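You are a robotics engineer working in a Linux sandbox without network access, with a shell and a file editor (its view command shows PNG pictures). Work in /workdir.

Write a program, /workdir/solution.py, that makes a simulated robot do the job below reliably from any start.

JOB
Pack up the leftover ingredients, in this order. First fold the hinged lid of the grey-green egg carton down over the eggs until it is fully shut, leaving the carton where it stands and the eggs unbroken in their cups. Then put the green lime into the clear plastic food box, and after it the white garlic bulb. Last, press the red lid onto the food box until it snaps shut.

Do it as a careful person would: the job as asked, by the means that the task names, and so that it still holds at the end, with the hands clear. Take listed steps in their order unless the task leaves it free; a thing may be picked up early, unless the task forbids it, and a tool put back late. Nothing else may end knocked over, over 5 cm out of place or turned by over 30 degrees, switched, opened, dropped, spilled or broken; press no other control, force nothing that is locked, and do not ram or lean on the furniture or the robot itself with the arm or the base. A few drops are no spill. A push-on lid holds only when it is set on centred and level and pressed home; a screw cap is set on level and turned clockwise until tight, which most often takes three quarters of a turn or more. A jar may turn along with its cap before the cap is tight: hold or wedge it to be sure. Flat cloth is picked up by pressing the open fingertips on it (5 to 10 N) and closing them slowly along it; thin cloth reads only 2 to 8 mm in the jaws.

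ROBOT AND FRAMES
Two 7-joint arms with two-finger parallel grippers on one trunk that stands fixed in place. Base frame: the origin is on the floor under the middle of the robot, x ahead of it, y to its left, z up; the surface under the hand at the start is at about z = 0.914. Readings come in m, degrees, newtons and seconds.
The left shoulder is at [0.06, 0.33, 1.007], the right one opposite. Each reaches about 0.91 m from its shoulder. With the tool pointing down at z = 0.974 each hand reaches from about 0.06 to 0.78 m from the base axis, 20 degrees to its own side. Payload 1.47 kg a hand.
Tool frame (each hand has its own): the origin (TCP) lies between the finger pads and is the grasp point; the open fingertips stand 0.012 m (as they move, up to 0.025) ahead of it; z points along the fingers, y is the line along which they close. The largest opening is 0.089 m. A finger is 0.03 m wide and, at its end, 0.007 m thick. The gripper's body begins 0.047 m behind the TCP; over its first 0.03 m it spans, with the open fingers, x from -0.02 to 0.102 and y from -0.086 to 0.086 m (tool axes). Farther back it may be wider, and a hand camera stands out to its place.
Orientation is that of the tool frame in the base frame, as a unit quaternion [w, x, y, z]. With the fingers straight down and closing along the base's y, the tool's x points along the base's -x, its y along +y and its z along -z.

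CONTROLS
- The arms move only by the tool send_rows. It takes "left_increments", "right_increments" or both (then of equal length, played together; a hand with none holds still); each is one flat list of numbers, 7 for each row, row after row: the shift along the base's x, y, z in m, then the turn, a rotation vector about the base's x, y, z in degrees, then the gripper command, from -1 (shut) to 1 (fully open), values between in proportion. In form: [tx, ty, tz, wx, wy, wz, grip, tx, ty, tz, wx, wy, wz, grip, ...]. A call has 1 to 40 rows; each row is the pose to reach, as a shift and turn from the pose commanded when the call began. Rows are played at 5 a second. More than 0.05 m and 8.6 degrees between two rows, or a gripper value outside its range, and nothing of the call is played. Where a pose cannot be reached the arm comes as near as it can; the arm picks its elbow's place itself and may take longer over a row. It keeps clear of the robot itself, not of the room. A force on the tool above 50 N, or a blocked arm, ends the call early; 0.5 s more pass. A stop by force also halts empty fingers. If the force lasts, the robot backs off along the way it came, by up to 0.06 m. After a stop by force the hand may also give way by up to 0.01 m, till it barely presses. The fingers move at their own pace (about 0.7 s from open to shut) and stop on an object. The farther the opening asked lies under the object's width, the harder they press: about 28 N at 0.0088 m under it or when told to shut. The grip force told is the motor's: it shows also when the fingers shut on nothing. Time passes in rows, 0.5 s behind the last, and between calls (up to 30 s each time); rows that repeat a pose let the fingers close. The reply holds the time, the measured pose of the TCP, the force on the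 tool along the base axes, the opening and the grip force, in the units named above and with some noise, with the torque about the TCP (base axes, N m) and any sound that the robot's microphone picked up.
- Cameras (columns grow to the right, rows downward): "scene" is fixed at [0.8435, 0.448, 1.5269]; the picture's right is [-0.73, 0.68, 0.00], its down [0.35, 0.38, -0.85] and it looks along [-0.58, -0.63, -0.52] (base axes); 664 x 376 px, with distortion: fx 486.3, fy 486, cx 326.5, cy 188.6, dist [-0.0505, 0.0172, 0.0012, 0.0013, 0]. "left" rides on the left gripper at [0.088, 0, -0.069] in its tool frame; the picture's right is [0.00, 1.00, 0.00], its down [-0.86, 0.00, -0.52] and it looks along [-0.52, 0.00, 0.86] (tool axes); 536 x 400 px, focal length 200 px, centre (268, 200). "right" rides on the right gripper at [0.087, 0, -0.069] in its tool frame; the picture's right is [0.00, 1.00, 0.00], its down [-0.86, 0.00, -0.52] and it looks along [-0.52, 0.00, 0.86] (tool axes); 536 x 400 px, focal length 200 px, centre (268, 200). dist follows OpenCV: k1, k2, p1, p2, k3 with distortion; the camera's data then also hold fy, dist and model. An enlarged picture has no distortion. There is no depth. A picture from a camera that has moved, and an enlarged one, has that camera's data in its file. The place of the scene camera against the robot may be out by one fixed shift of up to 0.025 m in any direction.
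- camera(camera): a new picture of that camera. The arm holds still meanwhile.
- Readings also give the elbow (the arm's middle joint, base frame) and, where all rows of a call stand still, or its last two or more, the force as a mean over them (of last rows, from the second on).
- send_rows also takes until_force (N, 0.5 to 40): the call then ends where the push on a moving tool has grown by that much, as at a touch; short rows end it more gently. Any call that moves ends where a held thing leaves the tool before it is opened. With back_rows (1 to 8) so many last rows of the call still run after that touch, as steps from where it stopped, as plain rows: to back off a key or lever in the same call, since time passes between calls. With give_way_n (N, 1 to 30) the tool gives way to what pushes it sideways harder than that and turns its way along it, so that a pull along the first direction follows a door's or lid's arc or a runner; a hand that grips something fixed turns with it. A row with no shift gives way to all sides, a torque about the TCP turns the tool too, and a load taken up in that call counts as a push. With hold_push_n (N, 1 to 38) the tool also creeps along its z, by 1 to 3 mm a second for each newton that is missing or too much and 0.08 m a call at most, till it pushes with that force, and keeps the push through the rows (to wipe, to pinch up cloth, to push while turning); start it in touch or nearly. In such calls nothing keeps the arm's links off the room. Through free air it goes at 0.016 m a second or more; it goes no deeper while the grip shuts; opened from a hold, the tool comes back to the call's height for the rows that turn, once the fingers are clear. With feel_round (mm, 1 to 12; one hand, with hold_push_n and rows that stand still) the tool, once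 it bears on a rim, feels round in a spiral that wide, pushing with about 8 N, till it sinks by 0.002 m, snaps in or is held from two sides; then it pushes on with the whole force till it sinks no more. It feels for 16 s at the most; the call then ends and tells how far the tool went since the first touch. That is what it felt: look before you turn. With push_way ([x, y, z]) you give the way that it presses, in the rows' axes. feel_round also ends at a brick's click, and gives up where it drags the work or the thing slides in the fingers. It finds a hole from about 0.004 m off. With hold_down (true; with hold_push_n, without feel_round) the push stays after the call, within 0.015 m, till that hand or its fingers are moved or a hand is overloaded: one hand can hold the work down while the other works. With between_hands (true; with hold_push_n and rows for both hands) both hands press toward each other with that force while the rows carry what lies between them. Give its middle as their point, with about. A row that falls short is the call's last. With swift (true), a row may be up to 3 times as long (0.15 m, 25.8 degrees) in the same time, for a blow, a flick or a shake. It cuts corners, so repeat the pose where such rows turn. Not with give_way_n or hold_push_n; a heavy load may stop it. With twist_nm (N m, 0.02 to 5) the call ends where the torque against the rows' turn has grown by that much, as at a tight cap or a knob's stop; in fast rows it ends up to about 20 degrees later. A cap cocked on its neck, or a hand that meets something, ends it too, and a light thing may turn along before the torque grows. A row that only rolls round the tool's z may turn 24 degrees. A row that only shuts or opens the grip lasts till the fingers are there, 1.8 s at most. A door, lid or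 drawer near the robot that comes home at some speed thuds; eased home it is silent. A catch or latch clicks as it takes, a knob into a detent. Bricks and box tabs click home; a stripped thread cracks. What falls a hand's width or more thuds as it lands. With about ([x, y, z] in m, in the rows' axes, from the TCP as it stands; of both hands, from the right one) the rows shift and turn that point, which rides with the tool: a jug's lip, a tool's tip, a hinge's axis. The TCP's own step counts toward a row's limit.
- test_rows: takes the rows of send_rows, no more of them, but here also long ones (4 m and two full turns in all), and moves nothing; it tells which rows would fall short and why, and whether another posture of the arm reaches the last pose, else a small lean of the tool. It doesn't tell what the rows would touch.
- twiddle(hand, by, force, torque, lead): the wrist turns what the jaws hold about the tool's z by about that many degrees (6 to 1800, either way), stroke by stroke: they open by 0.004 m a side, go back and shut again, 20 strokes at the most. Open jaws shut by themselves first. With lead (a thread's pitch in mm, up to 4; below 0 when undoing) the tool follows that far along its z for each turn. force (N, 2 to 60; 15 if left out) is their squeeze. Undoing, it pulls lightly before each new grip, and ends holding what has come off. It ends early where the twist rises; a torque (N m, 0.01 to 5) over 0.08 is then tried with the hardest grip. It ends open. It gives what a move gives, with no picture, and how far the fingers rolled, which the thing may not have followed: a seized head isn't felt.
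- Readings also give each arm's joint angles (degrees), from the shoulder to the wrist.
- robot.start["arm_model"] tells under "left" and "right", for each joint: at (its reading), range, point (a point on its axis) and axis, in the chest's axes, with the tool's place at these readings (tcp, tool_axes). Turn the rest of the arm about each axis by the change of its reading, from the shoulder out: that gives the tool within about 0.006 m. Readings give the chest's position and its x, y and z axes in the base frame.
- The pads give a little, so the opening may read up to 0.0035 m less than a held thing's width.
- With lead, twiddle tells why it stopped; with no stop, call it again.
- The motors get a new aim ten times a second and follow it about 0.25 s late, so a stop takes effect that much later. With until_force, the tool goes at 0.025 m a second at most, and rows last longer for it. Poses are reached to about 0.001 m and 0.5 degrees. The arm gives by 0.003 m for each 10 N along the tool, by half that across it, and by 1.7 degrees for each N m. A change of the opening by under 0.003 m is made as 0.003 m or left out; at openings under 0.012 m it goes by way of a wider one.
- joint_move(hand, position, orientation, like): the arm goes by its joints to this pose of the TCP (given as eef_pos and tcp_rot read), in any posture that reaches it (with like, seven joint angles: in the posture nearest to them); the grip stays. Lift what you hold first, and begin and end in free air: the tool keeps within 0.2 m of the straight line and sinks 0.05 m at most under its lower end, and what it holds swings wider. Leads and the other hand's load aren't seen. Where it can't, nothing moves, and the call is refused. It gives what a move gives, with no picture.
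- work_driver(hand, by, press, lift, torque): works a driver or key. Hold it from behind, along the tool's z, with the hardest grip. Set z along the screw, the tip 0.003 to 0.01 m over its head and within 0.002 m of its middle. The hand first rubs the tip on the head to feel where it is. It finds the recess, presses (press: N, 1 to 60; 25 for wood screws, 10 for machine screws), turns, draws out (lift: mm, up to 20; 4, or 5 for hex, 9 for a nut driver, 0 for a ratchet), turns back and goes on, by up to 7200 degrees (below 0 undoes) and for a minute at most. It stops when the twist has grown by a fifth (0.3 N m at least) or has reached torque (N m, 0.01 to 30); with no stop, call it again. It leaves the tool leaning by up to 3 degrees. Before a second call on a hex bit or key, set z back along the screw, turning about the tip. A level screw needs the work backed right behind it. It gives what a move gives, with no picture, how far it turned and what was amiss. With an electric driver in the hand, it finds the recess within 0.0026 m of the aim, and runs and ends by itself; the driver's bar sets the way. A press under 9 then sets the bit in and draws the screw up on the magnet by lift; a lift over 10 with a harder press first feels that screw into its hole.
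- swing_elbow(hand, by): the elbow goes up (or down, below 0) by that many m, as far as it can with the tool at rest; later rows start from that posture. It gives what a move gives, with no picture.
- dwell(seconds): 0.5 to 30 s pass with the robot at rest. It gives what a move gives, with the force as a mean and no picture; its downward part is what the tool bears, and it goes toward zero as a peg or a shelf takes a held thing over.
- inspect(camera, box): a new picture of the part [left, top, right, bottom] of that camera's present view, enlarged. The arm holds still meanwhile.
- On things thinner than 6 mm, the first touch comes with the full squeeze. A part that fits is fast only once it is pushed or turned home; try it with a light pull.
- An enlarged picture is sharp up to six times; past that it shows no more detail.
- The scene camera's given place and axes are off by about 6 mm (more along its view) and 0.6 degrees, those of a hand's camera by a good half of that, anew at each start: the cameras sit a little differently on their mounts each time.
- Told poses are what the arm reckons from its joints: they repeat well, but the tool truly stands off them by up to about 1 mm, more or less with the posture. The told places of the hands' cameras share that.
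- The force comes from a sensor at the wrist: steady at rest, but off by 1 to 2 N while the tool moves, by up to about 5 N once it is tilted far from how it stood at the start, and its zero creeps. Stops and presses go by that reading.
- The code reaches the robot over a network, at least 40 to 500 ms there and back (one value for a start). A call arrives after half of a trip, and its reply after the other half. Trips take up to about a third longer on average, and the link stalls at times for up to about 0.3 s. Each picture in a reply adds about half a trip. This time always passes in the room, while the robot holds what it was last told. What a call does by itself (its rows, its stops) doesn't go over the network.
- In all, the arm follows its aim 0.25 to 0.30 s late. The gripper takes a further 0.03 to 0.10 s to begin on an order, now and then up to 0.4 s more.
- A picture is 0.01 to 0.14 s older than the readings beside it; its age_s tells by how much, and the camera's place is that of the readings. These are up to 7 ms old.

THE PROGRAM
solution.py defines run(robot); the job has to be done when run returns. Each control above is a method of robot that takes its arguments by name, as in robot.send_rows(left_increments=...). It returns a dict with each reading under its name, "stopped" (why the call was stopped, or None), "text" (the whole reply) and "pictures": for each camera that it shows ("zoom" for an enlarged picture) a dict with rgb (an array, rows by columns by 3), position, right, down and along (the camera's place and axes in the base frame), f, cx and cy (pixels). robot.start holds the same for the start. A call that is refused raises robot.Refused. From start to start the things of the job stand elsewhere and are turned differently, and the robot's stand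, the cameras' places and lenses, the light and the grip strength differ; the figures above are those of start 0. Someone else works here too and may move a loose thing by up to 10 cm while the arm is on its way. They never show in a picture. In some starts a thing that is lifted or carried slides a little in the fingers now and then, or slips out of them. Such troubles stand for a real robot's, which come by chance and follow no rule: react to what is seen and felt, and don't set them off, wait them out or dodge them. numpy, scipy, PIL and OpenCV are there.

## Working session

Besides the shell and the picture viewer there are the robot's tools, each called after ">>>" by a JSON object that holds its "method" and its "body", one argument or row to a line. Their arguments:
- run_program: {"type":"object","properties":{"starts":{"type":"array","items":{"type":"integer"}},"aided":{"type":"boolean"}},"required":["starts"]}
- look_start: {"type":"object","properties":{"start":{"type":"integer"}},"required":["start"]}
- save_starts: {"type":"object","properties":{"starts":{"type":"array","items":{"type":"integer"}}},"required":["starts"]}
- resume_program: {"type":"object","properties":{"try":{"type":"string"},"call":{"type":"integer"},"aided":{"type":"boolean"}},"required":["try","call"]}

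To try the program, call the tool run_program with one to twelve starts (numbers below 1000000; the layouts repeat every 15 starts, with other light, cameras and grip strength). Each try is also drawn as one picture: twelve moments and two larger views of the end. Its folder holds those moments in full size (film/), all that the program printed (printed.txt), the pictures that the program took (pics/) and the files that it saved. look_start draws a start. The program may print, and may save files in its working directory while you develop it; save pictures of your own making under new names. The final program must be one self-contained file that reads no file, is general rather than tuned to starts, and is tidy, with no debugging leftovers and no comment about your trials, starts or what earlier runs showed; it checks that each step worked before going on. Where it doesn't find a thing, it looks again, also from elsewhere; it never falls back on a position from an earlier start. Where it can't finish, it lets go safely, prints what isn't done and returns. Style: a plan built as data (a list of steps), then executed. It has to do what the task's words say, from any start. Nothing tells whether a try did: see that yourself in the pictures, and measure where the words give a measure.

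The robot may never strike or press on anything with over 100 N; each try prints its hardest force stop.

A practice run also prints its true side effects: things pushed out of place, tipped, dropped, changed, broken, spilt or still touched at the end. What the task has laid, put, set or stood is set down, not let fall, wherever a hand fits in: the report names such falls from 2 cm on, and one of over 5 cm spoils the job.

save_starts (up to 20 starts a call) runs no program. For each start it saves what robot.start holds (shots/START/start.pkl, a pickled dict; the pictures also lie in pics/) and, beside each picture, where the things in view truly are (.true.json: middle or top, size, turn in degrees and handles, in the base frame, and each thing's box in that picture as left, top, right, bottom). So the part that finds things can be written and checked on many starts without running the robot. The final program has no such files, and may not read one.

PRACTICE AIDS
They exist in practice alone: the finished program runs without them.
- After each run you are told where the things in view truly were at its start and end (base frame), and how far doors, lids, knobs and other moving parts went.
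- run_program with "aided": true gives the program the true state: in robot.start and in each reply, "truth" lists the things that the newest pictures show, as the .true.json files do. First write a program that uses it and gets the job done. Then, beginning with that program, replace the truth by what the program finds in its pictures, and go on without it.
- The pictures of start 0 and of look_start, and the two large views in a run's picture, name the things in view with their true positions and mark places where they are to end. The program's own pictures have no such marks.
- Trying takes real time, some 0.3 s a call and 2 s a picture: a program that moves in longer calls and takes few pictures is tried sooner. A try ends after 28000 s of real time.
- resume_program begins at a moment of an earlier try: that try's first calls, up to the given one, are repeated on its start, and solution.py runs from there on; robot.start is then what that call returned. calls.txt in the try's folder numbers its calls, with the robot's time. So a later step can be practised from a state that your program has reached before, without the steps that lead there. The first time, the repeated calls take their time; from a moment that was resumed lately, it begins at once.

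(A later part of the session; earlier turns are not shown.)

```bash
cd /workdir; cat > dev/tr.py <<'E'
import json,pickle,numpy as np
for i in range(15):
    T={}
    for cam in ['scene','left','right']:
        for t in json.load(open(f'shots/{i}/pics/000_{cam}.true.json'))['things']:
            T[(t['name'],tuple(t['centre']))]=t
    d=pickle.load(open(f'shots/{i}/start.pkl','rb'))
    s=''
    for k,t in sorted(T.items()):
        if t['name']=='egg': continue
        s+=f" | {t['name']} {t['centre'][0]:.3f},{t['centre'][1]:.3f} {t.get('yaw',t.get('now'))}"
    print(i,s)
    for h in['left','right']:
        p=d['pictures'][h]
        print('     ',h,d[h+'_eef_pos'],np.round(p['position']-d[h+'_eef_pos'],3),np.round(p['along'],2),p['f'],p['rgb'].shape,d[h+'_joint angles'])
E
python3 dev/tr.py
```

```text
0  | egg box 0.430,0.130 -90.0 | egg box lid 0.493,0.130 75.0 | food box 0.541,-0.059 -68.0 | garlic bulb 0.594,-0.337 65.0 | lid 0.320,-0.090 -90.0 | lime 0.513,-0.328 107.0
      left [0.2999, 0.1125, 1.2767] [-0.087  0.001  0.068] [ 0.52 -0.   -0.86] 199.5 (400, 536, 3) [41.5, -15.2, 0.5, 79.1, 0.1, 116.0, -138.0]
      right [0.2662, -0.1784, 1.295] [-0.086  0.001  0.069] [ 0.52 -0.   -0.86] 199.5 (400, 536, 3) [53.4, -24.5, -9.3, 82.2, -4.5, 121.9, -137.3]
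1  | egg box 0.530,0.180 -90.0 | egg box lid 0.593,0.180 75.0 | food box 0.701,-0.092 94.0 | garlic bulb 0.583,-0.057 -141.0 | lid 0.462,-0.100 -90.0 | lime 0.588,-0.416 -10.0
      left [0.3562, 0.1619, 1.261] [-0.087 -0.     0.069] [ 0.52 -0.   -0.86] 199.5 (400, 536, 3) [42.3, -14.5, -9.4, 81.5, -2.5, 112.8, -147.8]
      right [0.2991, -0.1157, 1.2675] [-0.088  0.001  0.069] [ 0.52  0.   -0.86] 199.5 (400, 536, 3) [41.9, -16.9, 0.0, 82.6, 0.0, 114.3, -138.1]
2  | egg box 0.480,0.180 -90.0 | egg box lid 0.543,0.180 75.0 | food box 0.610,-0.132 8.0 | garlic bulb 0.480,-0.306 -16.0 | lid 0.370,-0.068 -90.0 | lime 0.476,-0.021 -4.0
      left [0.3577, 0.1582, 1.2487] [-0.086  0.001  0.069] [ 0.52 -0.   -0.86] 199.5 (400, 536, 3) [47.9, -15.7, -13.2, 84.8, -3.7, 110.6, -146.1]
      right [0.3354, -0.2014, 1.2721] [-0.086  0.     0.069] [ 0.52  0.   -0.86] 199.5 (400, 536, 3) [80.2, -25.8, -32.2, 83.0, -15.3, 118.4, -136.7]
3  | egg box lid 0.593,0.130 75.0 | food box 0.629,-0.100 -177.0 | garlic bulb 0.667,-0.485 -143.0 | lid 0.420,-0.092 -90.0 | lime 0.635,-0.381 -85.0
      left [0.3942, 0.5501, 1.167] [-0.085 -0.001  0.067] [ 0.52  0.   -0.86] 199.5 (400, 536, 3) [-50.9, -12.5, 14.6, 96.6, 3.2, 95.4, 143.7]
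      right [0.3426, -0.1906, 1.196] [-0.087 -0.001  0.069] [ 0.52 -0.   -0.86] 199.5 (400, 536, 3) [68.2, -30.2, -26.0, 102.7, -13.2, 104.5, -137.9]
4  | egg box 0.430,0.180 -90.0 | egg box lid 0.493,0.180 75.0 | food box 0.532,0.002 178.0 | garlic bulb 0.505,-0.377 62.0 | lid 0.357,-0.100 -90.0 | lime 0.559,-0.238 152.0
      left [0.361, 0.1513, 1.1995] [-0.086 -0.     0.069] [ 0.52 -0.   -0.86] 199.5 (400, 536, 3) [53.0, -20.0, -16.1, 97.2, -5.6, 102.1, -143.4]
      right [0.35, -0.1751, 1.1866] [-0.086 -0.001  0.069] [ 0.52 -0.   -0.86] 199.5 (400, 536, 3) [66.6, -27.6, -25.3, 103.2, -11.6, 101.9, -138.5]
5  | egg box 0.480,0.180 -90.0 | egg box lid 0.543,0.180 75.0 | food box 0.610,-0.065 -84.0 | garlic bulb 0.398,-0.222 97.0 | lid 0.370,-0.064 -90.0 | lime 0.579,-0.311 -87.0
      left [0.3771, 0.1065, 1.1997] [-0.088 -0.     0.068] [ 0.52  0.   -0.86] 199.5 (400, 536, 3) [44.0, -12.0, -7.2, 90.8, -1.6, 101.1, -143.3]
      right [0.3462, -0.1836, 1.2423] [-0.088 -0.     0.069] [ 0.52  0.   -0.85] 199.5 (400, 536, 3) [72.8, -24.8, -28.8, 89.9, -12.6, 111.4, -138.3]
6  | egg box lid 0.593,0.130 75.0 | food box 0.610,-0.205 -133.0 | garlic bulb 0.714,-0.377 63.0 | lid 0.420,-0.185 -90.0 | lime 0.538,-0.449 -105.0
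      left [0.4099, 0.5246, 1.2491] [-0.086 -0.     0.069] [ 0.52 -0.   -0.86] 199.5 (400, 536, 3) [-35.7, -4.2, 6.0, 73.6, 0.5, 110.6, 150.5]
      right [0.2998, -0.2517, 1.2591] [-0.087 -0.001  0.069] [ 0.52  0.   -0.86] 199.5 (400, 536, 3) [66.8, -35.1, -23.0, 93.1, -14.9, 118.9, -139.6]
7  | egg box 0.480,0.230 -90.0 | egg box lid 0.543,0.230 75.0 | food box 0.620,-0.135 29.0 | garlic bulb 0.551,-0.341 -153.0 | lid 0.370,-0.196 -90.0 | lime 0.404,-0.388 -118.0
      left [0.306, 0.0955, 1.2922] [-0.087  0.001  0.068] [ 0.52 -0.   -0.86] 199.5 (400, 536, 3) [36.7, -9.9, 5.4, 70.8, 1.1, 119.0, -137.5]
      right [0.3242, -0.2195, 1.2237] [-0.086  0.002  0.069] [ 0.52 -0.   -0.86] 199.5 (400, 536, 3) [65.9, -32.6, -23.9, 99.3, -13.6, 110.6, -139.5]
8  | egg box 0.480,0.230 -90.0 | egg box lid 0.543,0.230 75.0 | food box 0.523,0.036 82.0 | garlic bulb 0.510,-0.151 -15.0 | lid 0.370,0.000 -90.0 | lime 0.665,-0.019 66.0
      left [0.3389, 0.1959, 1.2779] [-0.086 -0.     0.069] [ 0.52 -0.   -0.85] 199.5 (400, 536, 3) [60.8, -19.9, -22.6, 80.9, -8.5, 117.3, -144.5]
      right [0.3695, -0.1298, 1.2297] [-0.086 -0.     0.069] [ 0.52 -0.   -0.86] 199.5 (400, 536, 3) [54.5, -13.3, -16.9, 85.9, -4.0, 106.9, -143.0]
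9  | egg box 0.430,0.130 -90.0 | egg box lid 0.493,0.130 75.0 | food box 0.388,-0.051 1.0 | garlic bulb 0.497,-0.146 -84.0 | lid 0.239,-0.150 -90.0 | lime 0.489,-0.462 -105.0
      left [0.306, 0.0923, 1.2847] [-0.088  0.001  0.069] [ 0.52  0.   -0.85] 199.5 (400, 536, 3) [31.7, -10.7, 9.6, 73.0, 1.9, 117.5, -137.9]
      right [0.3281, -0.213, 1.2704] [-0.087  0.001  0.069] [ 0.52  0.   -0.85] 199.5 (400, 536, 3) [74.9, -27.2, -28.8, 85.1, -14.6, 118.3, -138.2]
10  | egg box lid 0.543,0.230 75.0 | food box 0.600,-0.102 168.0 | garlic bulb 0.658,-0.304 -35.0 | lid 0.315,-0.050 -90.0 | lime 0.450,-0.232 35.0
      left [0.2836, 0.5206, 1.2465] [-0.086  0.001  0.069] [ 0.52 -0.   -0.86] 199.5 (400, 536, 3) [-44.1, -24.2, 2.2, 92.7, 1.0, 111.6, 138.2]
      right [0.2912, -0.1328, 1.2841] [-0.086 -0.001  0.069] [ 0.52 -0.   -0.86] 199.5 (400, 536, 3) [44.8, -17.6, -2.9, 79.6, -1.0, 118.0, -138.5]
11  | egg box 0.430,0.230 -90.0 | egg box lid 0.493,0.230 75.0 | food box 0.548,-0.133 156.0 | garlic bulb 0.546,-0.277 -11.0 | lid 0.320,-0.152 -90.0 | lime 0.564,-0.374 148.0
      left [0.3014, 0.1087, 1.2924] [-0.086 -0.     0.069] [ 0.52  0.   -0.86] 199.5 (400, 536, 3) [36.7, -12.1, 4.3, 72.9, 1.0, 119.2, -138.5]
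      right [0.3386, -0.197, 1.2197] [-0.087 -0.001  0.069] [ 0.52 -0.   -0.86] 199.5 (400, 536, 3) [69.4, -29.3, -26.4, 97.6, -13.3, 108.6, -138.3]
12  | egg box 0.530,0.180 -90.0 | egg box lid 0.593,0.180 75.0 | food box 0.594,-0.068 -19.0 | garlic bulb 0.683,-0.390 25.0 | lid 0.420,-0.225 -90.0 | lime 0.659,-0.251 -20.0
      left [0.3815, 0.0885, 1.2032] [-0.086 -0.001  0.069] [ 0.52  0.   -0.86] 199.5 (400, 536, 3) [35.0, -8.9, 1.6, 87.2, 0.3, 101.7, -143.3]
      right [0.2645, -0.1801, 1.2925] [-0.087 -0.001  0.069] [ 0.52  0.   -0.86] 199.5 (400, 536, 3) [54.0, -25.2, -9.5, 83.2, -4.7, 121.7, -137.0]
13  | egg box 0.480,0.130 -90.0 | egg box lid 0.543,0.130 75.0 | food box 0.527,-0.141 -115.0 | garlic bulb 0.630,-0.455 118.0 | lid 0.370,-0.293 -90.0 | lime 0.608,-0.281 97.0
      left [0.3776, 0.1017, 1.2037] [-0.086 -0.     0.069] [ 0.52 -0.   -0.85] 199.5 (400, 536, 3) [41.1, -11.1, -4.5, 89.3, -0.9, 101.7, -143.5]
      right [0.268, -0.1753, 1.2946] [-0.087 -0.001  0.069] [ 0.52 -0.   -0.86] 199.5 (400, 536, 3) [53.1, -24.0, -9.1, 82.0, -4.2, 121.7, -137.4]
14  | egg box 0.480,0.130 -90.0 | egg box lid 0.543,0.130 75.0 | food box 0.621,-0.287 -69.0 | garlic bulb 0.551,-0.469 -121.0 | lid 0.370,-0.315 -90.0 | lime 0.457,-0.408 -89.0
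      left [0.3197, 0.0165, 1.2034] [-0.086 -0.001  0.069] [ 0.52  0.   -0.86] 199.5 (400, 536, 3) [44.3, -7.9, 5.3, 86.1, 0.8, 101.8, -130.4]
      right [0.2984, -0.2548, 1.2376] [-0.086 -0.001  0.069] [ 0.51 -0.   -0.86] 199.5 (400, 536, 3) [66.4, -38.3, -22.8, 99.1, -15.4, 116.2, -138.7]
```

>>> {"method": "look_start", "body": {
  "start": 9
}}

```text
clock: 0.0
left_eef_pos: [0.306, 0.0923, 1.2847]
left_tcp_rot: [0.001, 0.0, 1.0, 0.001]
left_wrist_force: [0.0, 0.0, 0.0]
left_wrist_torque: [0.0, 0.0, 0.0]
left_finger_gap: 0.0888
left_finger_force: 0.0
left_joint angles: [31.7, -10.7, 9.6, 73.0, 1.9, 117.5, -137.9]
left_elbow: [0.0522, 0.3241, 1.305]
right_eef_pos: [0.3281, -0.213, 1.2704]
right_tcp_rot: [0.001, 0.0, 1.0, 0.0]
right_wrist_force: [0.0, 0.0, 0.0]
right_wrist_torque: [0.0, 0.0, 0.0]
right_finger_gap: 0.0888
right_finger_force: 0.1
right_joint angles: [74.9, -27.2, -28.8, 85.1, -14.6, 118.3, -138.2]
right_elbow: [0.0599, -0.427, 1.289]
chest position: [-0.0, -0.0002, 1.0068]
chest axes: [[1.0, -0.0002, 0.0], [0.0002, 1.0, 0.0], [0.0, 0.0, 1.0]]
pictures: runs/002_start9/pics/000_scene.png, runs/002_start9/pics/000_right.png, runs/002_start9/pics/000_left.png
```

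View /workdir/runs/002_start9/pics/000_scene.png

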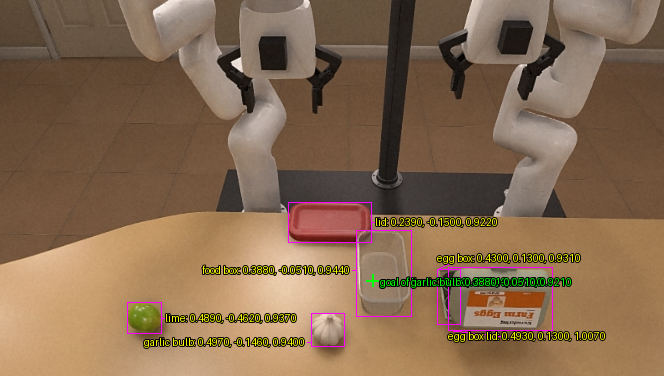

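```bash
cd /workdir; cat > dev/base.py <<'E'
import numpy as np, cv2, pickle
from scipy.spatial.transform import Rotation as Rot
np.set_printoptions(precision=4, suppress=True, linewidth=160)
DOWN = Rot.from_quat([0, 1, 0, 0])
def rz(d): return Rot.from_euler('z', d, degrees=True)
def ry(d): return Rot.from_euler('y', d, degrees=True)
def rx(d): return Rot.from_euler('x', d, degrees=True)
def gcmd(gap): return float(np.clip(gap / 0.089 * 2 - 1, -1, 1))
class B:
    def __init__(s, robot):
        s.r = robot; s.last = robot.start
        s.grip = {h: gcmd(s.last[h+'_finger_gap']) for h in ('left','right')}
        s.truth = {}; s.note(robot.start); s.n = 0
    def note(s, rep):
        if 'left_eef_pos' in rep: s.last = rep
        for t in rep.get('truth', []) or []:
            s.truth[t['name']] = t
        return rep
    def pos(s, h): return np.array(s.last[h+'_eef_pos'])
    def rot(s, h):
        w,x,y,z = s.last[h+'_tcp_rot']; return Rot.from_quat([x,y,z,w])
    def force(s, h): return np.array(s.last[h+'_wrist_force'])
    def gap(s, h): return s.last[h+'_finger_gap']
    def path(s, h, poses, grip=None, step=0.04, turn=8, hold=0, **kw):
        if grip is not None: s.grip[h] = grip
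        p0, r0 = s.pos(h), s.rot(h); rows = []; pa, ra = p0, r0
        for p, r in poses:
            p = np.array(p, float); r = ra if r is None else r
            w = (r * ra.inv()).as_rotvec()
            n = max(1, int(np.ceil(max(np.linalg.norm(p-pa)/step, np.degrees(np.linalg.norm(w))/turn))))
            for k in range(1, n+1):
                q = Rot.from_rotvec(w*k/n) * ra
                rows.append([*(pa+(p-pa)*k/n-p0), *(q*r0.inv()).as_rotvec(degrees=True), s.grip[h]])
            pa, ra = p, r
        rows += [rows[-1]]*hold
        assert len(rows) <= 40, len(rows)
        return s.note(s.r.send_rows(**{h+'_increments': [float(v) for r in rows for v in r]}, **kw))
    def move(s, h, p, r=None, **kw): return s.path(h, [(p, r)], **kw)
    def rel(s, h, d, **kw): return s.move(h, s.pos(h)+d, **kw)
    def fingers(s, h, g): return s.rel(h, np.zeros(3), grip=g)
    def save(s, name, pic):
        pickle.dump(pic, open(name+'.pkl','wb')); return pic
    def cam(s, c): return s.note(s.r.camera(camera=c))['pictures'][c]
    def zoom(s, c, box): return s.note(s.r.inspect(camera=c, box=[int(v) for v in box]))['pictures']['zoom']
    def show(s, h, tag=''):
        l = s.last
        print(tag, h, s.pos(h), 'F', s.force(h), 'T', np.array(l[h+'_wrist_torque']), 'gap', s.gap(h), l[h+'_finger_force'], 'stop', l.get('stopped'), {k:v for k,v in l.items() if 'sound' in k or 'heard' in k})
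def proj(pic, P):
    d = np.asarray(P, float) - pic['position']
    z = d @ pic['along']
    return np.stack([pic['cx'] + pic['f']*(d@pic['right'])/z, pic['cy'] + pic['f']*(d@pic['down'])/z], -1)
E
cat > dev/e1.py <<'E'
def run(robot):
    b = B(robot); T = b.truth
    print(T.keys())
    L = np.array(T['lid']['centre']); X = np.array(T['food box']['centre'])
    h='right'
    r = b.move(h, [L[0]+0.02, L[1], 1.02], DOWN); print(r['text']); print([k for k in r], r['pictures'].keys())
    p = b.cam(h); u,v = proj(p, L)
    z = b.zoom(h, [u-140,v-100,u+140,v+100]); print({k:(v if k!='rgb' else v.shape) for k,v in z.items()})
    p = robot.start['pictures']['scene']; u,v = proj(p, L)
    b.move(h, [L[0]-0.05, L[1]-0.1, 1.15], DOWN)
    z = b.zoom('scene', [u-55,v-35,u+55,v+35]); print({k:(v if k!='rgb' else v.shape) for k,v in z.items()})
    u,v = proj(p, X)
    z = b.zoom('scene', [u-65,v-45,u+65,v+45])
    # probe
    b.move(h, [L[0], L[1]-0.15, 0.96], DOWN, grip=-1)
    r=b.rel(h, [0,0,-0.04], step=0.002, until_force=2); b.show(h,'table'); print(r['text'])
    for dx in [0,0.02,0.028,0.032,0.036,0.04,0.044]:
        b.rel(h,[0,0,0.03])
        b.move(h, [L[0]+dx, L[1], 0.965], rz(90)*DOWN if dx else rz(90)*DOWN)
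        b.rel(h, [0,0,-0.03], step=0.001, until_force=2); b.show(h,'lid %.3f'%dx)
    b.rel(h,[0,0,0.1])
    b.cam('scene')
E
cat dev/base.py dev/e1.py > solution.py
```

```text
(no output)
```

>>> {"method": "run_program", "body": {
  "starts": [0],
  "aided": true
}}

```text
start 0: the program ran to its end; ended at 63 s after 31 calls; force stops 0; side effects: none; picture: runs/003_start0/film.png
truly, at the start (base frame, m): egg box lid middle [0.493, 0.13, 1.007], turned to 75.0 degrees (shut 0.0, open 150.0); lime middle [0.513, -0.328, 0.937], turned 107.0 degrees; food box middle [0.541, -0.059, 0.944], turned -68.0 degrees; garlic bulb middle [0.594, -0.337, 0.94], turned 65.0 degrees; egg middle [0.405, 0.13, 0.947], turned 180.0 degrees; egg middle [0.405, 0.18, 0.947], turned 180.0 degrees; egg middle [0.455, 0.13, 0.947], turned 180.0 degrees; egg box middle [0.43, 0.13, 0.931], turned -90.0 degrees; egg middle [0.455, 0.18, 0.947], turned 180.0 degrees; lid middle [0.32, -0.09, 0.922], turned -90.0 degrees
truly, at the end (base frame, m): egg box lid middle [0.493, 0.13, 1.007], turned to 75.0 degrees (shut 0.0, open 150.0); lime middle [0.513, -0.328, 0.937], turned 107.0 degrees; food box middle [0.541, -0.059, 0.944], turned -68.0 degrees; garlic bulb middle [0.594, -0.337, 0.94], turned 65.0 degrees; lid middle [0.322, -0.093, 0.922], turned -90.0 degrees; egg middle [0.405, 0.13, 0.947], turned 180.0 degrees; egg middle [0.455, 0.13, 0.947], turned 180.0 degrees; egg box middle [0.43, 0.13, 0.931], turned -90.0 degrees; egg middle [0.405, 0.18, 0.947], turned 180.0 degrees; egg middle [0.455, 0.18, 0.947], turned 180.0 degrees
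truly, parts that move: egg box lid turns from 0 (shut) to 150 (open) degrees: 75 at the start, 75 to 75 on the way, 75 at the end
.347, 1.304]
right_eef_pos: [0.3199, -0.2392, 0.9384]
right_tcp_rot: [0.0, 0.0, 1.0, -0.003]
right_wrist_force: [0.0, -0.1, 0.9]
right_wrist_torque: [-0.01, 0.03, 0.0]
right_finger_gap: 0.0
right_finger_force: 22.1
right_joint angles: [45.8, -41.9, -23.5, 154.5, -17.3, 66.2, -144.9]
right_elbow: [-0.0358, -0.459, 1.257]
right joints allow a turn about the tool's z of: [360.0, -80.0]
chest position: [-0.0001, -0.0001, 1.007]
chest axes: [[1.0, 0.0, 0.0], [0.0, 1.0, 0.0], [0.0, 0.0, 1.0]]
stopped in row 14 (right hand): the force on the tool changed by as much as was asked; the commanded pose now lies on the row's line, as far along as the tool got
lid 0.000 right [ 0.3199 -0.0901  0.9515] F [-0.4  0.1  0.8] T [-0.03 -0.06 -0.01] gap 0.0 21.6 stop stopped in row 17 (right hand): the force on the tool changed by as much as was asked; the commanded pose now lies on the row's line, as far along as the tool got {}
lid 0.020 right [ 0.3394 -0.0897  0.951 ] F [-0.1 -0.1  0.4] T [-0.02  0.01 -0.01] gap 0.0 22.6 stop stopped in row 17 (right hand): the force on the tool changed by as much as was asked; the commanded pose now lies on the row's line, as far along as the tool got {}
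lid 0.028 right [ 0.3483 -0.0896  0.9512] F [-0.1 -0.4  0.2] T [ 0.04 -0.01  0.  ] gap 0.0 21.5 stop stopped in row 16 (right hand): the force on the tool changed by as much as was asked; the commanded pose now lies on the row's line, as far along as the tool got {}
lid 0.032 right [ 0.3515 -0.0903  0.9541] F [0.3 0.2 0.2] T [-0.03  0.04  0.  ] gap 0.0 22.4 stop stopped in row 13 (right hand): the force on the tool changed by as much as was asked; the commanded pose now lies on the row's line, as far along as the tool got {}
lid 0.036 right [ 0.3562 -0.0899  0.9549] F [0.2 0.  0.6] T [0.01 0.01 0.  ] gap 0.0 22.2 stop stopped in row 12 (right hand): the force on the tool changed by as much as was asked; the commanded pose now lies on the row's line, as far along as the tool got {}
lid 0.040 right [ 0.36   -0.0896  0.9549] F [0.1 0.1 0.1] T [0. 0. 0.] gap 0.0 22.3 stop stopped in row 12 (right hand): the force on the tool changed by as much as was asked; the commanded pose now lies on the row's line, as far along as the tool got {}
lid 0.044 right [ 0.3648 -0.0912  0.9568] F [0.  0.1 0. ] T [-0.01 -0.01 -0.01] gap 0.0 21.9 stop stopped in row 16 (right hand): the force on the tool changed by as much as was asked; the commanded pose now lies on the row's line, as far along as the tool got {}
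```

```bash
cd /workdir; ls runs/003_start0 runs/003_start0/pics | head -80 | tr '\n' ' '; head -60 runs/003_start0/printed.txt | cut -c1-700; head -12 runs/003_start0/calls.txt | cut -c1-200
```

```text
runs/003_start0: calls.txt film film.png pics printed.txt solution.py  runs/003_start0/pics: 000_left.json 000_left.png 000_right.json 000_right.png 000_scene.json 000_scene.png 002_right.json 002_right.png 003_zoom.json 003_zoom.png 006_zoom.json 006_zoom.png 007_zoom.json 007_zoom.png 040_scene.json 040_scene.png dict_keys(['egg box lid', 'lime', 'food box', 'garlic bulb', 'egg', 'egg box', 'lid'])
clock: 2.4
left_eef_pos: [0.2998, 0.1125, 1.2767]
left_tcp_rot: [0.0, 0.0, 1.0, 0.0]
left_wrist_force: [0.6, -0.4, 0.0]
left_wrist_torque: [0.06, 0.09, 0.0]
left_finger_gap: 0.0889
left_finger_force: 0.0
left_joint angles: [41.5, -15.2, 0.5, 79.1, 0.1, 116.0, -138.0]
left_elbow: [0.0403, 0.347, 1.304]
right_eef_pos: [0.3397, -0.0905, 1.0199]
right_tcp_rot: [-0.002, 0.0, 1.0, -0.001]
right_wrist_force: [0.1, -0.2, 0.2]
right_wrist_torque: [0.02, 0.01, 0.0]
right_finger_gap: 0.0889
right_finger_force: 0.0
right_joint angles: [53.0, -21.5, -10.7, 129.1, -4.1, 72.3, -135.7]
right_elbow: [0.0321, -0.3831, 1.299]
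right joints allow a turn about the tool's z of: [360.0, -40.0]
chest position: [-0.0001, -0.0001, 1.007]
chest axes: [[1.0, 0.0, 0.0], [0.0, 1.0, 0.0], [0.0, 0.0, 1.0]]
['stopped', 'text', 'clock', 'left_eef_pos', 'left_tcp_rot', 'left_wrist_force', 'left_wrist_torque', 'left_finger_gap', 'left_finger_force', 'left_joint angles', 'left_elbow', 'right_eef_pos', 'right_tcp_rot', 'right_wrist_force', 'right_wrist_torque', 'right_finger_gap', 'right_finger_force', 'right_joint angles', 'right_elbow', "right joints allow a turn about the tool's z of", 'chest position', 'chest axes', 'truth', 'pictures'] dict_keys([])
{'position': array([ 0.2538, -0.0894,  1.0895]), 'right': array([-0.0001,  1.    , -0.0001]), 'down': array([0.8563, 0.0001, 0.5163]), 'along': array([ 0.5163, -0.    , -0.8563]), 'f': 382.0, 'cx': 269.9, 'cy': 265.1, 'age_s': 0.045, 'rgb': (400, 536, 3)}
{'position': array([0.8435, 0.448 , 1.5269]), 'right': array([-0.7335,  0.6797,  0.    ]), 'down': array([ 0.3546,  0.3826, -0.8531]), 'along': array([-0.5799, -0.6258, -0.5217]), 'f': 2608.6, 'cx': 286.4, 'cy': -147.0, 'age_s': 0.031, 'rgb': (377, 664, 3)}
table right [ 0.3199 -0.2392  0.9384] F [ 0.  -0.1  0.9] T [-0.01  0.03  0.  ] gap 0.0 22.1 stop stopped in row 14 (right hand): the force on the tool changed by as much as was asked; the commanded pose now lies on the row's line, as far along as the tool got {}
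clock: 13.4
left_eef_pos: [0.2999, 0.1126, 1.2767]
left_tcp_rot: [0.0, 0.0, 1.0, 0.0]
left_wrist_force: [-0.1, 0.2, 0.3]
left_wrist_torque: [-0.02, -0.02, 0.0]
left_finger_gap: 0.0889
left_finger_force: 0.1
left_joint angles: [41.5, -15.2, 0.5, 79.1, 0.1, 116.0, -138.0]
left_elbow: [0.0403, 0.347, 1.304]
right_eef_pos: [0.3199, -0.2392, 0.9384]
right_tcp_rot: [0.0, 0.0, 1.0, -0.003]
right_wrist_force: [0.0, -0.1, 0.9]
right_wrist_torque: [-0.01, 0.03, 0.0]
right_finger_gap: 0.0
right_finger_force: 22.1
right_joint angles: [45.8, -41.9, -23.5, 154.5, -17.3, 66.2, -144.9]
right_elbow: [-0.0358, -0.459, 1.257]
right joints allow a turn about the tool's z of: [360.0, -80.0]
chest position: [-0.0001, -0.0001, 1.007]
chest axes: [[1.0, 0.0, 0.0], [0.0, 1.0, 0.0], [0.0, 0.0, 1.0]]
stopped in row 14 (right hand): the force on the tool changed by as much as was asked; the commanded pose now lies on the row's line, as far along as the tool got
lid 0.000 right [ 0.3199 -0.0901  0.9515] F [-0.4  0.1  0.8] T [-0.03 -0.06 -0.01] gap 0.0 21.6 stop stopped in row 17 (right hand): the force on the tool changed by as much as was asked; the commanded pose now lies on the row's line, as far along as the tool got {}
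lid 0.020 right [ 0.3394 -0.0897  0.951 ] F [-0.1 -0.1  0.4] T [-0.02  0.01 -0.01] gap 0.0 22.6 stop stopped in row 17 (right hand): the force on the tool changed by as much as was asked; the commanded pose now lies on the row's line, as far along as the tool got {}
lid 0.028 right [ 0.3483 -0.0896  0.9512] F [-0.1 -0.4  0.2] T [ 0.04 -0.01  0.  ] gap 0.0 21.5 stop stopped in row 16 (right hand): the force on the tool changed by as much as was asked; the commanded pose now lies on the row's line, as far along as the tool got {}
lid 0.032 right [ 0.3515 -0.0903  0.9541] F [0.3 0.2 0.2] T [-0.03  0.04  0.  ] gap 0.0 22.4 stop stopped in row 13 (right hand): the force on the tool changed by as much as was asked; the commanded pose now lies on the row's line, as far along as the tool got {}
lid 0.036 right [ 0.3562 -0.0899  0.9549] F [0.2 0.  0.6] T [0.01 0.01 0.  ] gap 0.0 22.2 stop stopped in row 12 (right hand): the force on the tool changed by as much as was asked; the commanded pose now lies on the row's line, as far along as the tool got {}
lid 0.040 right [ 0.36   -0.0896  0.9549] F [0.1 0.1 0.1] T [0. 0. 0.] gap 0.0 22.3 stop stopped in row 12 (right hand): the force on the tool changed by as much as was asked; the commanded pose now lies on the row's line, as far along as the tool got {}
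lid 0.044 right [ 0.3648 -0.0912  0.9568] F [0.  0.1 0. ] T [-0.01 -0.01 -0.01] gap 0.0 21.9 stop stopped in row 16 (right hand): the force on the tool changed by as much as was asked; the commanded pose now lies on the row's line, as far along as the tool got {}
1 2.4 s send_rows
2 2.9 s camera
3 3.6 s inspect
4 6.0 s send_rows
5 6.6 s inspect
6 7.3 s inspect
7 9.7 s send_rows
8 13.4 s send_rows
9 14.6 s send_rows
10 18.1 s send_rows
11 22.4 s send_rows
12 23.7 s send_rows
```

View /workdir/runs/003_start0/film.png

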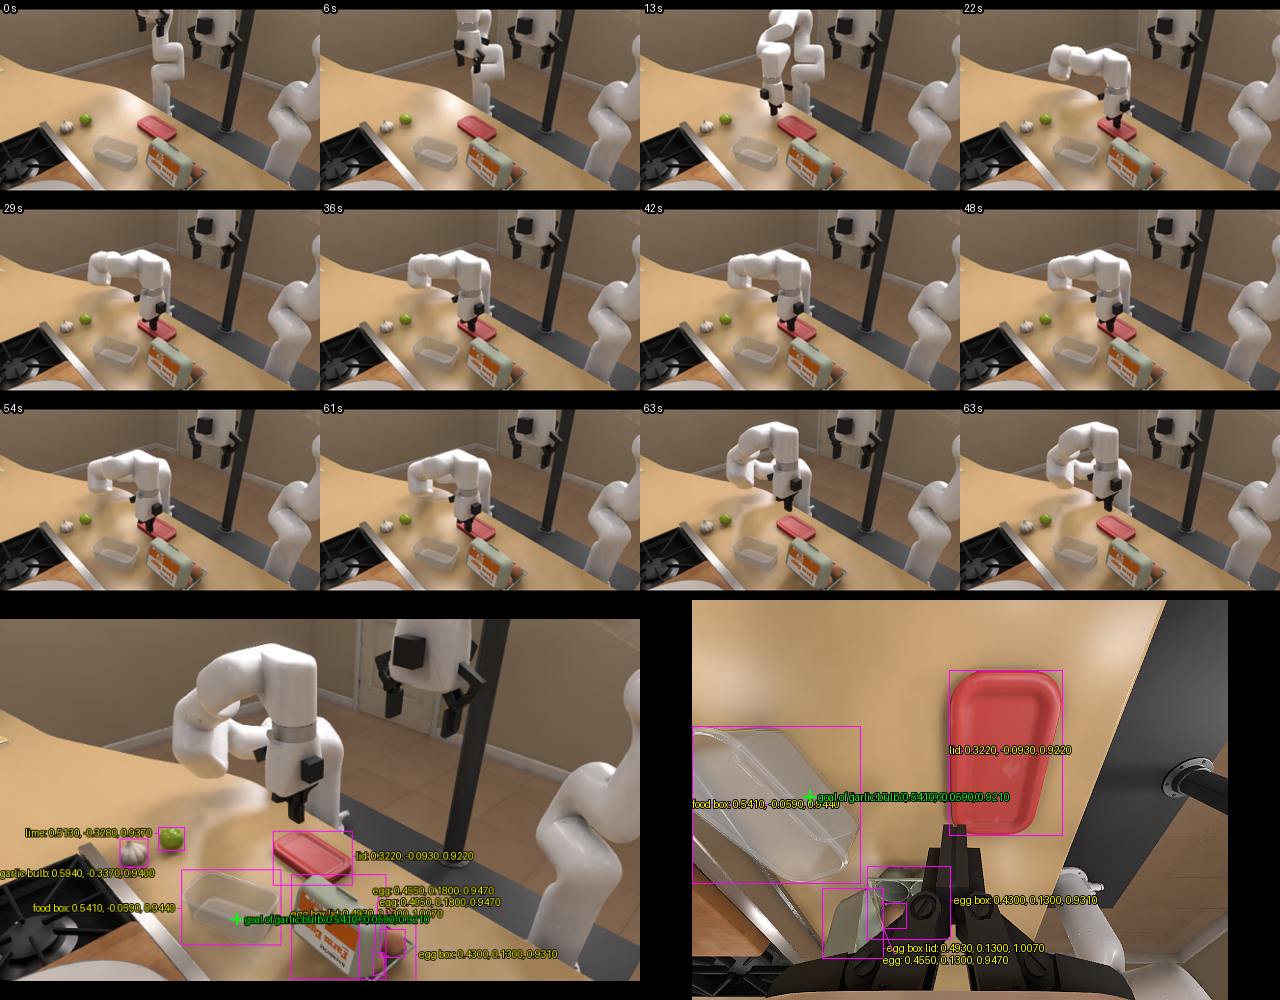

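```bash
cd /workdir/runs/003_start0/pics; python3 -c "
import cv2,numpy as np
a=[cv2.imread(f) for f in ['002_right.png','003_zoom.png','006_zoom.png','007_zoom.png']]
a=[cv2.copyMakeBorder(i,0,400-i.shape[0],0,664-i.shape[1],0) for i in a]
cv2.imwrite('/workdir/dev/v.png',np.vstack([np.hstack(a[:2]),np.hstack(a[2:])]))"
```

```text
(no output)
```

View /workdir/dev/v.png

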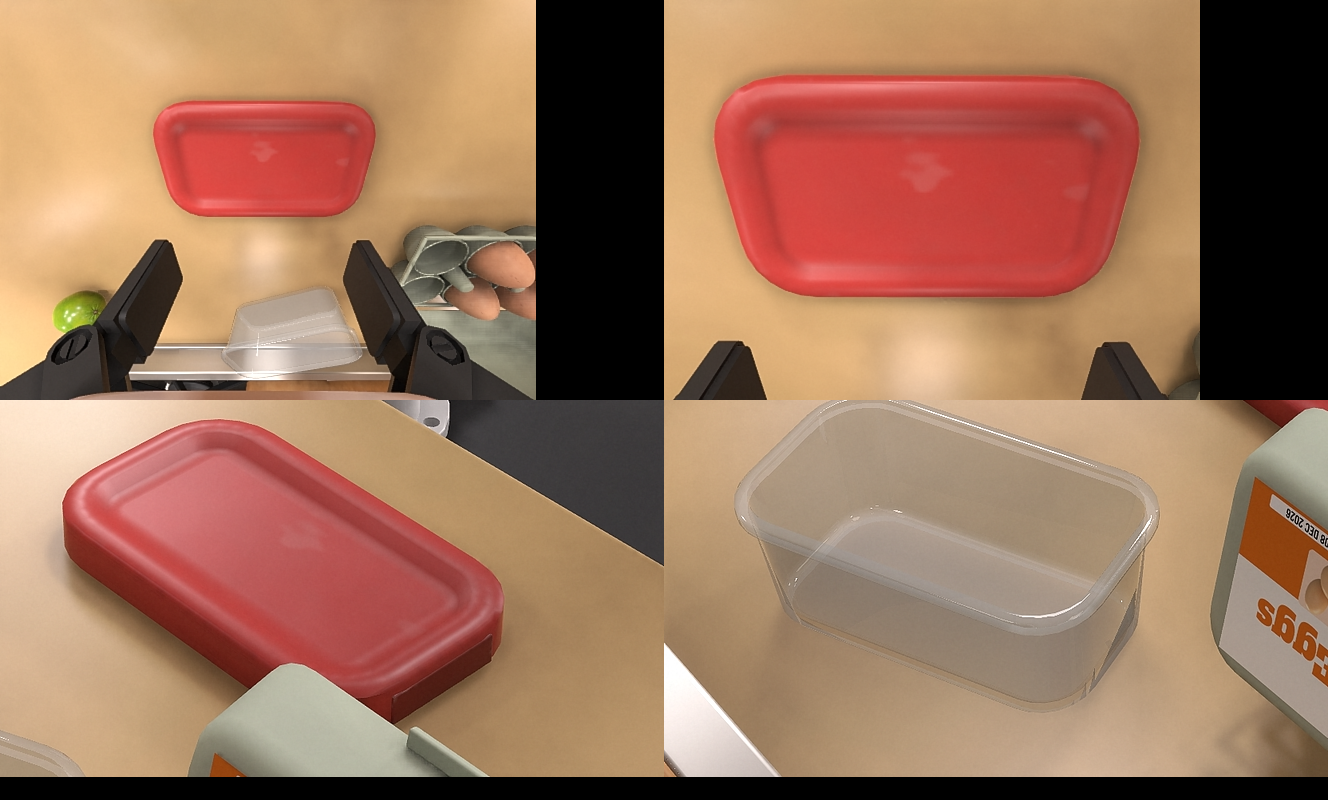

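```bash
cd /workdir; cat > dev/e2.py <<'E'
def run(robot):
    b = B(robot); T = b.truth
    h='right'
    def lid(tag):
        t=T['lid']; print('   LID',tag,t['centre'],t.get('yaw'),t.get('tilt'),t.get('foot_top_z'))
    p = robot.start['pictures']['scene']
    for name,tilt,up in [('vert',0,0.0003),('t15',15,0.0003),('t-15',-15,0.0003)]:
        L = np.array(T['lid']['centre'])
        R = ry(tilt)*rz(90)*DOWN
        ax = R.apply([0,0,1])
        tip = np.array([L[0]-0.042, L[1], 0.945])
        b.move(h, tip+[0,0,0.05]-0.0247*ax, R, grip=gcmd(0.028))
        b.move(h, tip-0.0247*ax, R)
        b.rel(h, [0,0,-0.025], step=0.001, until_force=2); b.show(h,name+' touch')
        b.fingers(h,-1); b.show(h,'closed'); lid('closed')
        b.rel(h,[0,0,0.04],step=0.005); b.show(h,'lifted'); lid('lifted')
        u,v = proj(p, L+[0,0,0.04]); b.zoom('scene', [u-55,v-35,u+55,v+35]); lid('pic')
        b.rel(h,[0,0,-0.045],step=0.002,until_force=2); b.show(h,'down')
        b.fingers(h,gcmd(0.03)); b.rel(h,[0,0,0.05]); lid('after')
E
cat dev/base.py dev/e2.py > solution.py
```

```text
(no output)
```

>>> {"method": "run_program", "body": {
  "starts": [0],
  "aided": true
}}

```text
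start 0: the program ran to its end; ended at 66 s after 27 calls; force stops 0; side effects: none; picture: runs/004_start0/film.png
truly, at the start (base frame, m): egg box lid middle [0.493, 0.13, 1.007], turned to 75.0 degrees (shut 0.0, open 150.0); lime middle [0.513, -0.328, 0.937], turned 107.0 degrees; food box middle [0.541, -0.059, 0.944], turned -68.0 degrees; garlic bulb middle [0.594, -0.337, 0.94], turned 65.0 degrees; egg middle [0.405, 0.13, 0.947], turned 180.0 degrees; egg middle [0.405, 0.18, 0.947], turned 180.0 degrees; egg middle [0.455, 0.13, 0.947], turned 180.0 degrees; egg box middle [0.43, 0.13, 0.931], turned -90.0 degrees; egg middle [0.455, 0.18, 0.947], turned 180.0 degrees; lid middle [0.32, -0.09, 0.922], turned -90.0 degrees
truly, at the end (base frame, m): egg box lid middle [0.493, 0.13, 1.007], turned to 75.0 degrees (shut 0.0, open 150.0); lime middle [0.513, -0.328, 0.937], turned 107.0 degrees; food box middle [0.541, -0.059, 0.944], turned -68.0 degrees; garlic bulb middle [0.594, -0.337, 0.94], turned 65.0 degrees; lid middle [0.329, -0.09, 0.922], turned -90.0 degrees; egg middle [0.405, 0.13, 0.947], turned 180.0 degrees; egg box middle [0.43, 0.13, 0.931], turned -90.0 degrees; egg middle [0.455, 0.13, 0.947], turned 180.0 degrees; egg middle [0.405, 0.18, 0.947], turned 180.0 degrees; egg middle [0.455, 0.18, 0.947], turned 180.0 degrees
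truly, parts that move: egg box lid turns from 0 (shut) to 150 (open) degrees: 75 at the start, 75 to 75 on the way, 75 at the end
31]
lifted right [ 0.2784 -0.0906  0.9917] F [ 0.1  0.  -0.4] T [ 0.01  0.03 -0.01] gap 0.0121 28.2 stop None {}
   LID lifted [0.321, -0.09, 0.962] -90.0 0 [0.954, 0.971]
   LID pic [0.321, -0.09, 0.962] -90.0 0 [0.954, 0.971]
down right [ 0.2783 -0.0902  0.9523] F [0.  0.1 0.3] T [ 0.02 -0.02  0.  ] gap 0.0121 27.4 stop stopped in row 22 (right hand): the force on the tool changed by as much as was asked; the commanded pose now lies on the row's line, as far along as the tool got {}
   LID after [0.321, -0.09, 0.922] -90.0 0 [0.914, 0.931]
t15 touch right [ 0.2862 -0.0902  0.9557] F [0.5 0.1 0.4] T [-0.04  0.08  0.02] gap 0.0269 0.1 stop stopped in row 16 (right hand): the force on the tool changed by as much as was asked; the commanded pose now lies on the row's line, as far along as the tool got {}
closed right [ 0.2862 -0.0902  0.9557] F [ 0.4  0.1 -0.5] T [-0.01  0.08  0.01] gap 0.0 23.1 stop None {}
   LID closed [0.321, -0.09, 0.922] -90.0 0 [0.914, 0.931]
lifted right [ 0.2858 -0.0906  0.9954] F [ 0.4 -0.1 -0.4] T [0.02 0.07 0.  ] gap 0.0 22.1 stop None {}
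   LID lifted [0.321, -0.09, 0.922] -90.0 0 [0.914, 0.931]
   LID pic [0.321, -0.09, 0.922] -90.0 0 [0.914, 0.931]
down right [ 0.2857 -0.0899  0.9555] F [ 0.2 -0.1  0.2] T [0.03 0.03 0.  ] gap 0.0 22.0 stop stopped in row 23 (right hand): the force on the tool changed by as much as was asked; the commanded pose now lies on the row's line, as far along as the tool got {}
   LID after [0.329, -0.085, 0.922] -85.0 0 [0.914, 0.931]
t-15 touch right [ 0.2801 -0.085   0.947 ] F [-0.4  0.   0.6] T [-0.02 -0.04 -0.01] gap 0.0269 0.1 stop stopped in row 24 (right hand): the force on the tool changed by as much as was asked; the commanded pose now lies on the row's line, as far along as the tool got {}
closed right [ 0.2805 -0.0847  0.9492] F [ 0.1 -0.1  4. ] T [ 0.04 -0.06  0.03] gap 0.0129 27.6 stop None {}
   LID closed [0.329, -0.089, 0.922] -90.0 0 [0.914, 0.931]
lifted right [ 0.2805 -0.0858  0.9871] F [ 0.1  0.1 -0.3] T [-0.02  0.01 -0.02] gap 0.0129 28.2 stop None {}
   LID lifted [0.329, -0.09, 0.961] -90.0 0 [0.952, 0.969]
   LID pic [0.329, -0.09, 0.96] -90.0 0 [0.952, 0.969]
down right [ 0.2803 -0.0859  0.9491] F [-0.3  0.1  0.8] T [ 0.04 -0.01 -0.01] gap 0.0129 28.0 stop stopped in row 22 (right hand): the force on the tool changed by as much as was asked; the commanded pose now lies on the row's line, as far along as the tool got {}
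   LID after [0.329, -0.09, 0.922] -90.0 0 [0.914, 0.931]
```

```bash
cd /workdir; cat >> dev/base.py <<'E'
def tipd(gap): return 0.012 + np.sqrt(0.055**2 - (gap/2-0.009)**2) - 0.04204
def tail(r): return [l for l in r['text'].split('\n') if not l.startswith(('left','right','chest','clock'))]
E
cat > dev/e3.py <<'E'
def run(robot):
    b = B(robot); T = b.truth
    h='left'
    piv = np.array(T['egg box lid']['pivot'])
    def st(): return T['egg box lid']['now'], T['egg box']['centre'], T['egg box'].get('yaw')
    def pt(a,u,n):
        a=np.radians(a); return piv+u*np.array([-np.cos(a),0,np.sin(a)])+n*np.array([np.sin(a),0,np.cos(a)])
    R = DOWN
    up=np.array([0,0,0.0245])
    b.move(h,[piv[0]-0.02,piv[1],1.18],R); b.save('c1',b.cam(h))
    b.move(h,pt(90,0.085,0.06)+up+[0,0,0.08],R,grip=-1)
    b.move(h,pt(90,0.085,0.06)+up,R)
    for a in range(80,-1,-10):
        r=b.move(h,pt(a,0.085,0.05)+up,R,step=0.005,until_force=6); print(a,b.pos(h),b.force(h),st(),tail(r))
    for f in [3,5,5,5]:
        r=b.rel(h,[0,0,-0.02],step=0.001,until_force=f); print(f,b.pos(h),b.force(h),st(),tail(r))
    r=b.rel(h,[0,0,0.05]); print(b.pos(h),b.force(h),st(),tail(r))
    b.move(h,[piv[0]-0.08,piv[1],1.18],R,grip=1); b.save('c2',b.cam(h)); print(st())
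    b.move(h,[0.3,0.35,1.2],R)
    h='right'
    def box():
        t=T['food box']; a=np.radians(t['yaw']); return np.array(t['centre']), np.array([np.cos(a),np.sin(a),0]), t['yaw']
    X,e,yaw=box()
    R=rz(yaw+90)*DOWN
    b.move(h,[X[0],X[1],1.06],R,grip=-1)
    b.move(h,[X[0],X[1],0.97],R); b.rel(h,[0,0,-0.04],step=0.001,until_force=2); b.show(h,'floor')
    b.move(h,[X[0],X[1],1.0],R,grip=gcmd(0.05)); 
    for z in [0.968,0.955,0.945,0.935,0.925]:
      for sg in (1,-1):
        X,e,yaw=box(); g=b.gap(h)
        c=np.array([X[0],X[1],z+tipd(g)])
        b.move(h,c,R); b.move(h,c+sg*e*0.055,R,step=0.005)
        X2,e2,yaw2=box(); print('long z',z,'gap',g,'pad face from centre',round(abs((b.pos(h)-X2)@e)+g/2,4),X2,yaw2,T['food box']['tilt'],b.force(h))
        b.move(h,[X2[0],X2[1],c[2]],R)
    X,e,yaw=box(); n=np.array([-e[1],e[0],0])
    b.move(h,[X[0],X[1],1.0],R,grip=-1)
    for z in [0.968,0.945,0.925]:
      for sg in (1,-1):
        X,e,yaw=box()
        c=np.array([X[0],X[1],z+0.0245])
        b.move(h,c,R); b.move(h,c+sg*n*0.032,R,step=0.005)
        X2,e2,yaw2=box(); print('short z',z,'tcp from centre',round(abs((b.pos(h)-X2)@n),4),X2,yaw2,T['food box']['tilt'],b.force(h))
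        b.move(h,[X2[0],X2[1],c[2]],R)
    b.rel(h,[0,0,0.12])
E
cat dev/base.py dev/e3.py > solution.py
```

```text
(no output)
```

>>> {"method": "run_program", "body": {
  "starts": [0],
  "aided": true
}}

```text
start 0: the program crashed; ended at 44 s after 23 calls; force stops 0; side effects: none; picture: runs/005_start0/film.png
truly, at the start (base frame, m): egg box lid middle [0.493, 0.13, 1.007], turned to 75.0 degrees (shut 0.0, open 150.0); lime middle [0.513, -0.328, 0.937], turned 107.0 degrees; food box middle [0.541, -0.059, 0.944], turned -68.0 degrees; garlic bulb middle [0.594, -0.337, 0.94], turned 65.0 degrees; egg middle [0.405, 0.13, 0.947], turned 180.0 degrees; egg middle [0.405, 0.18, 0.947], turned 180.0 degrees; egg middle [0.455, 0.13, 0.947], turned 180.0 degrees; egg box middle [0.43, 0.13, 0.931], turned -90.0 degrees; egg middle [0.455, 0.18, 0.947], turned 180.0 degrees; lid middle [0.32, -0.09, 0.922], turned -90.0 degrees
truly, at the end (base frame, m): egg box lid middle [0.43, 0.13, 0.973], turned to -0.0 degrees (shut 0.0, open 150.0); lime middle [0.513, -0.328, 0.937], turned 107.0 degrees; food box middle [0.541, -0.059, 0.944], turned -68.0 degrees; garlic bulb middle [0.594, -0.337, 0.94], turned 65.0 degrees; egg box middle [0.43, 0.13, 0.931], turned -90.0 degrees; lid middle [0.32, -0.09, 0.922], turned -90.0 degrees; burner cap middle [0.82, -0.248, 0.929], turned -90.0 degrees; oval serving platter middle [0.882, 0.064, 0.996], turned -97.0 degrees; big wooden board middle [0.908, 0.049, 0.96], turned -90.0 degrees
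truly, parts that move: egg box lid turns from 0 (shut) to 150 (open) degrees: 75 at the start, -0 to 75 on the way, -0 at the end
]
50 [0.4672 0.1314 1.0708] [ 0.  -0.1  0.4] (52.2, [0.43, 0.13, 0.931], -90.0) []
40 [0.4496 0.1294 1.0661] [ 0.1 -0.1  0.2] (43.6, [0.43, 0.13, 0.931], -90.0) []
30 [0.4347 0.1303 1.0599] [0.4 0.3 0.2] (26.9, [0.43, 0.13, 0.931], -90.0) []
20 [0.4203 0.1299 1.0502] [-0.3  0.   0.3] (-0.0, [0.43, 0.13, 0.931], -90.0) ['heard: click']
10 [0.4075 0.1302 1.0376] [ 0.1 -0.2  0.2] (-0.0, [0.43, 0.13, 0.931], -90.0) []
0 [0.3979 0.1298 1.0229] [-0.1 -0.2  0.1] (-0.0, [0.43, 0.13, 0.931], -90.0) []
3 [0.3981 0.1298 1.0085] [0.4 0.  0.8] (-0.0, [0.43, 0.13, 0.931], -90.0) ["stopped in row 18 (left hand): the force on the tool changed by as much as was asked; the commanded pose now lies on the row's line, as far along as the tool got"]
5 [0.3981 0.1298 1.0085] [0.3 0.2 0.7] (-0.0, [0.43, 0.13, 0.931], -90.0) ["stopped in row 5 (left hand): the force on the tool changed by as much as was asked; the commanded pose now lies on the row's line, as far along as the tool got"]
5 [0.3981 0.1298 1.0085] [0.  0.  0.8] (-0.0, [0.43, 0.13, 0.931], -90.0) ["stopped in row 4 (left hand): the force on the tool changed by as much as was asked; the commanded pose now lies on the row's line, as far along as the tool got"]
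5 [0.398  0.1298 1.0085] [0.1 0.1 1. ] (-0.0, [0.43, 0.13, 0.931], -90.0) ["stopped in row 4 (left hand): the force on the tool changed by as much as was asked; the commanded pose now lies on the row's line, as far along as the tool got"]
[0.398  0.1296 1.0585] [0.3 0.2 0.2] (-0.0, [0.43, 0.13, 0.931], -90.0) []
(-0.0, [0.43, 0.13, 0.931], -90.0)
Traceback (most recent call last):
  File "solution.py", line 79, in run
    b.move(h,[X[0],X[1],0.97],R); b.rel(h,[0,0,-0.04],step=0.001,until_force=2); b.show(h,'floor')
                                  ~~~~~^^^^^^^^^^^^^^^^^^^^^^^^^^^^^^^^^^^^^^^^
  File "solution.py", line 39, in rel
    def rel(s, h, d, **kw): return s.move(h, s.pos(h)+d, **kw)
                                   ~~~~~~^^^^^^^^^^^^^^^^^^^^^
  File "solution.py", line 38, in move
    def move(s, h, p, r=None, **kw): return s.path(h, [(p, r)], **kw)
                                            ~~~~~~^^^^^^^^^^^^^^^^^^^
  File "solution.py", line 36, in path
    assert len(rows) <= 40, len(rows)
           ^^^^^^^^^^^^^^^
AssertionError: 41
```

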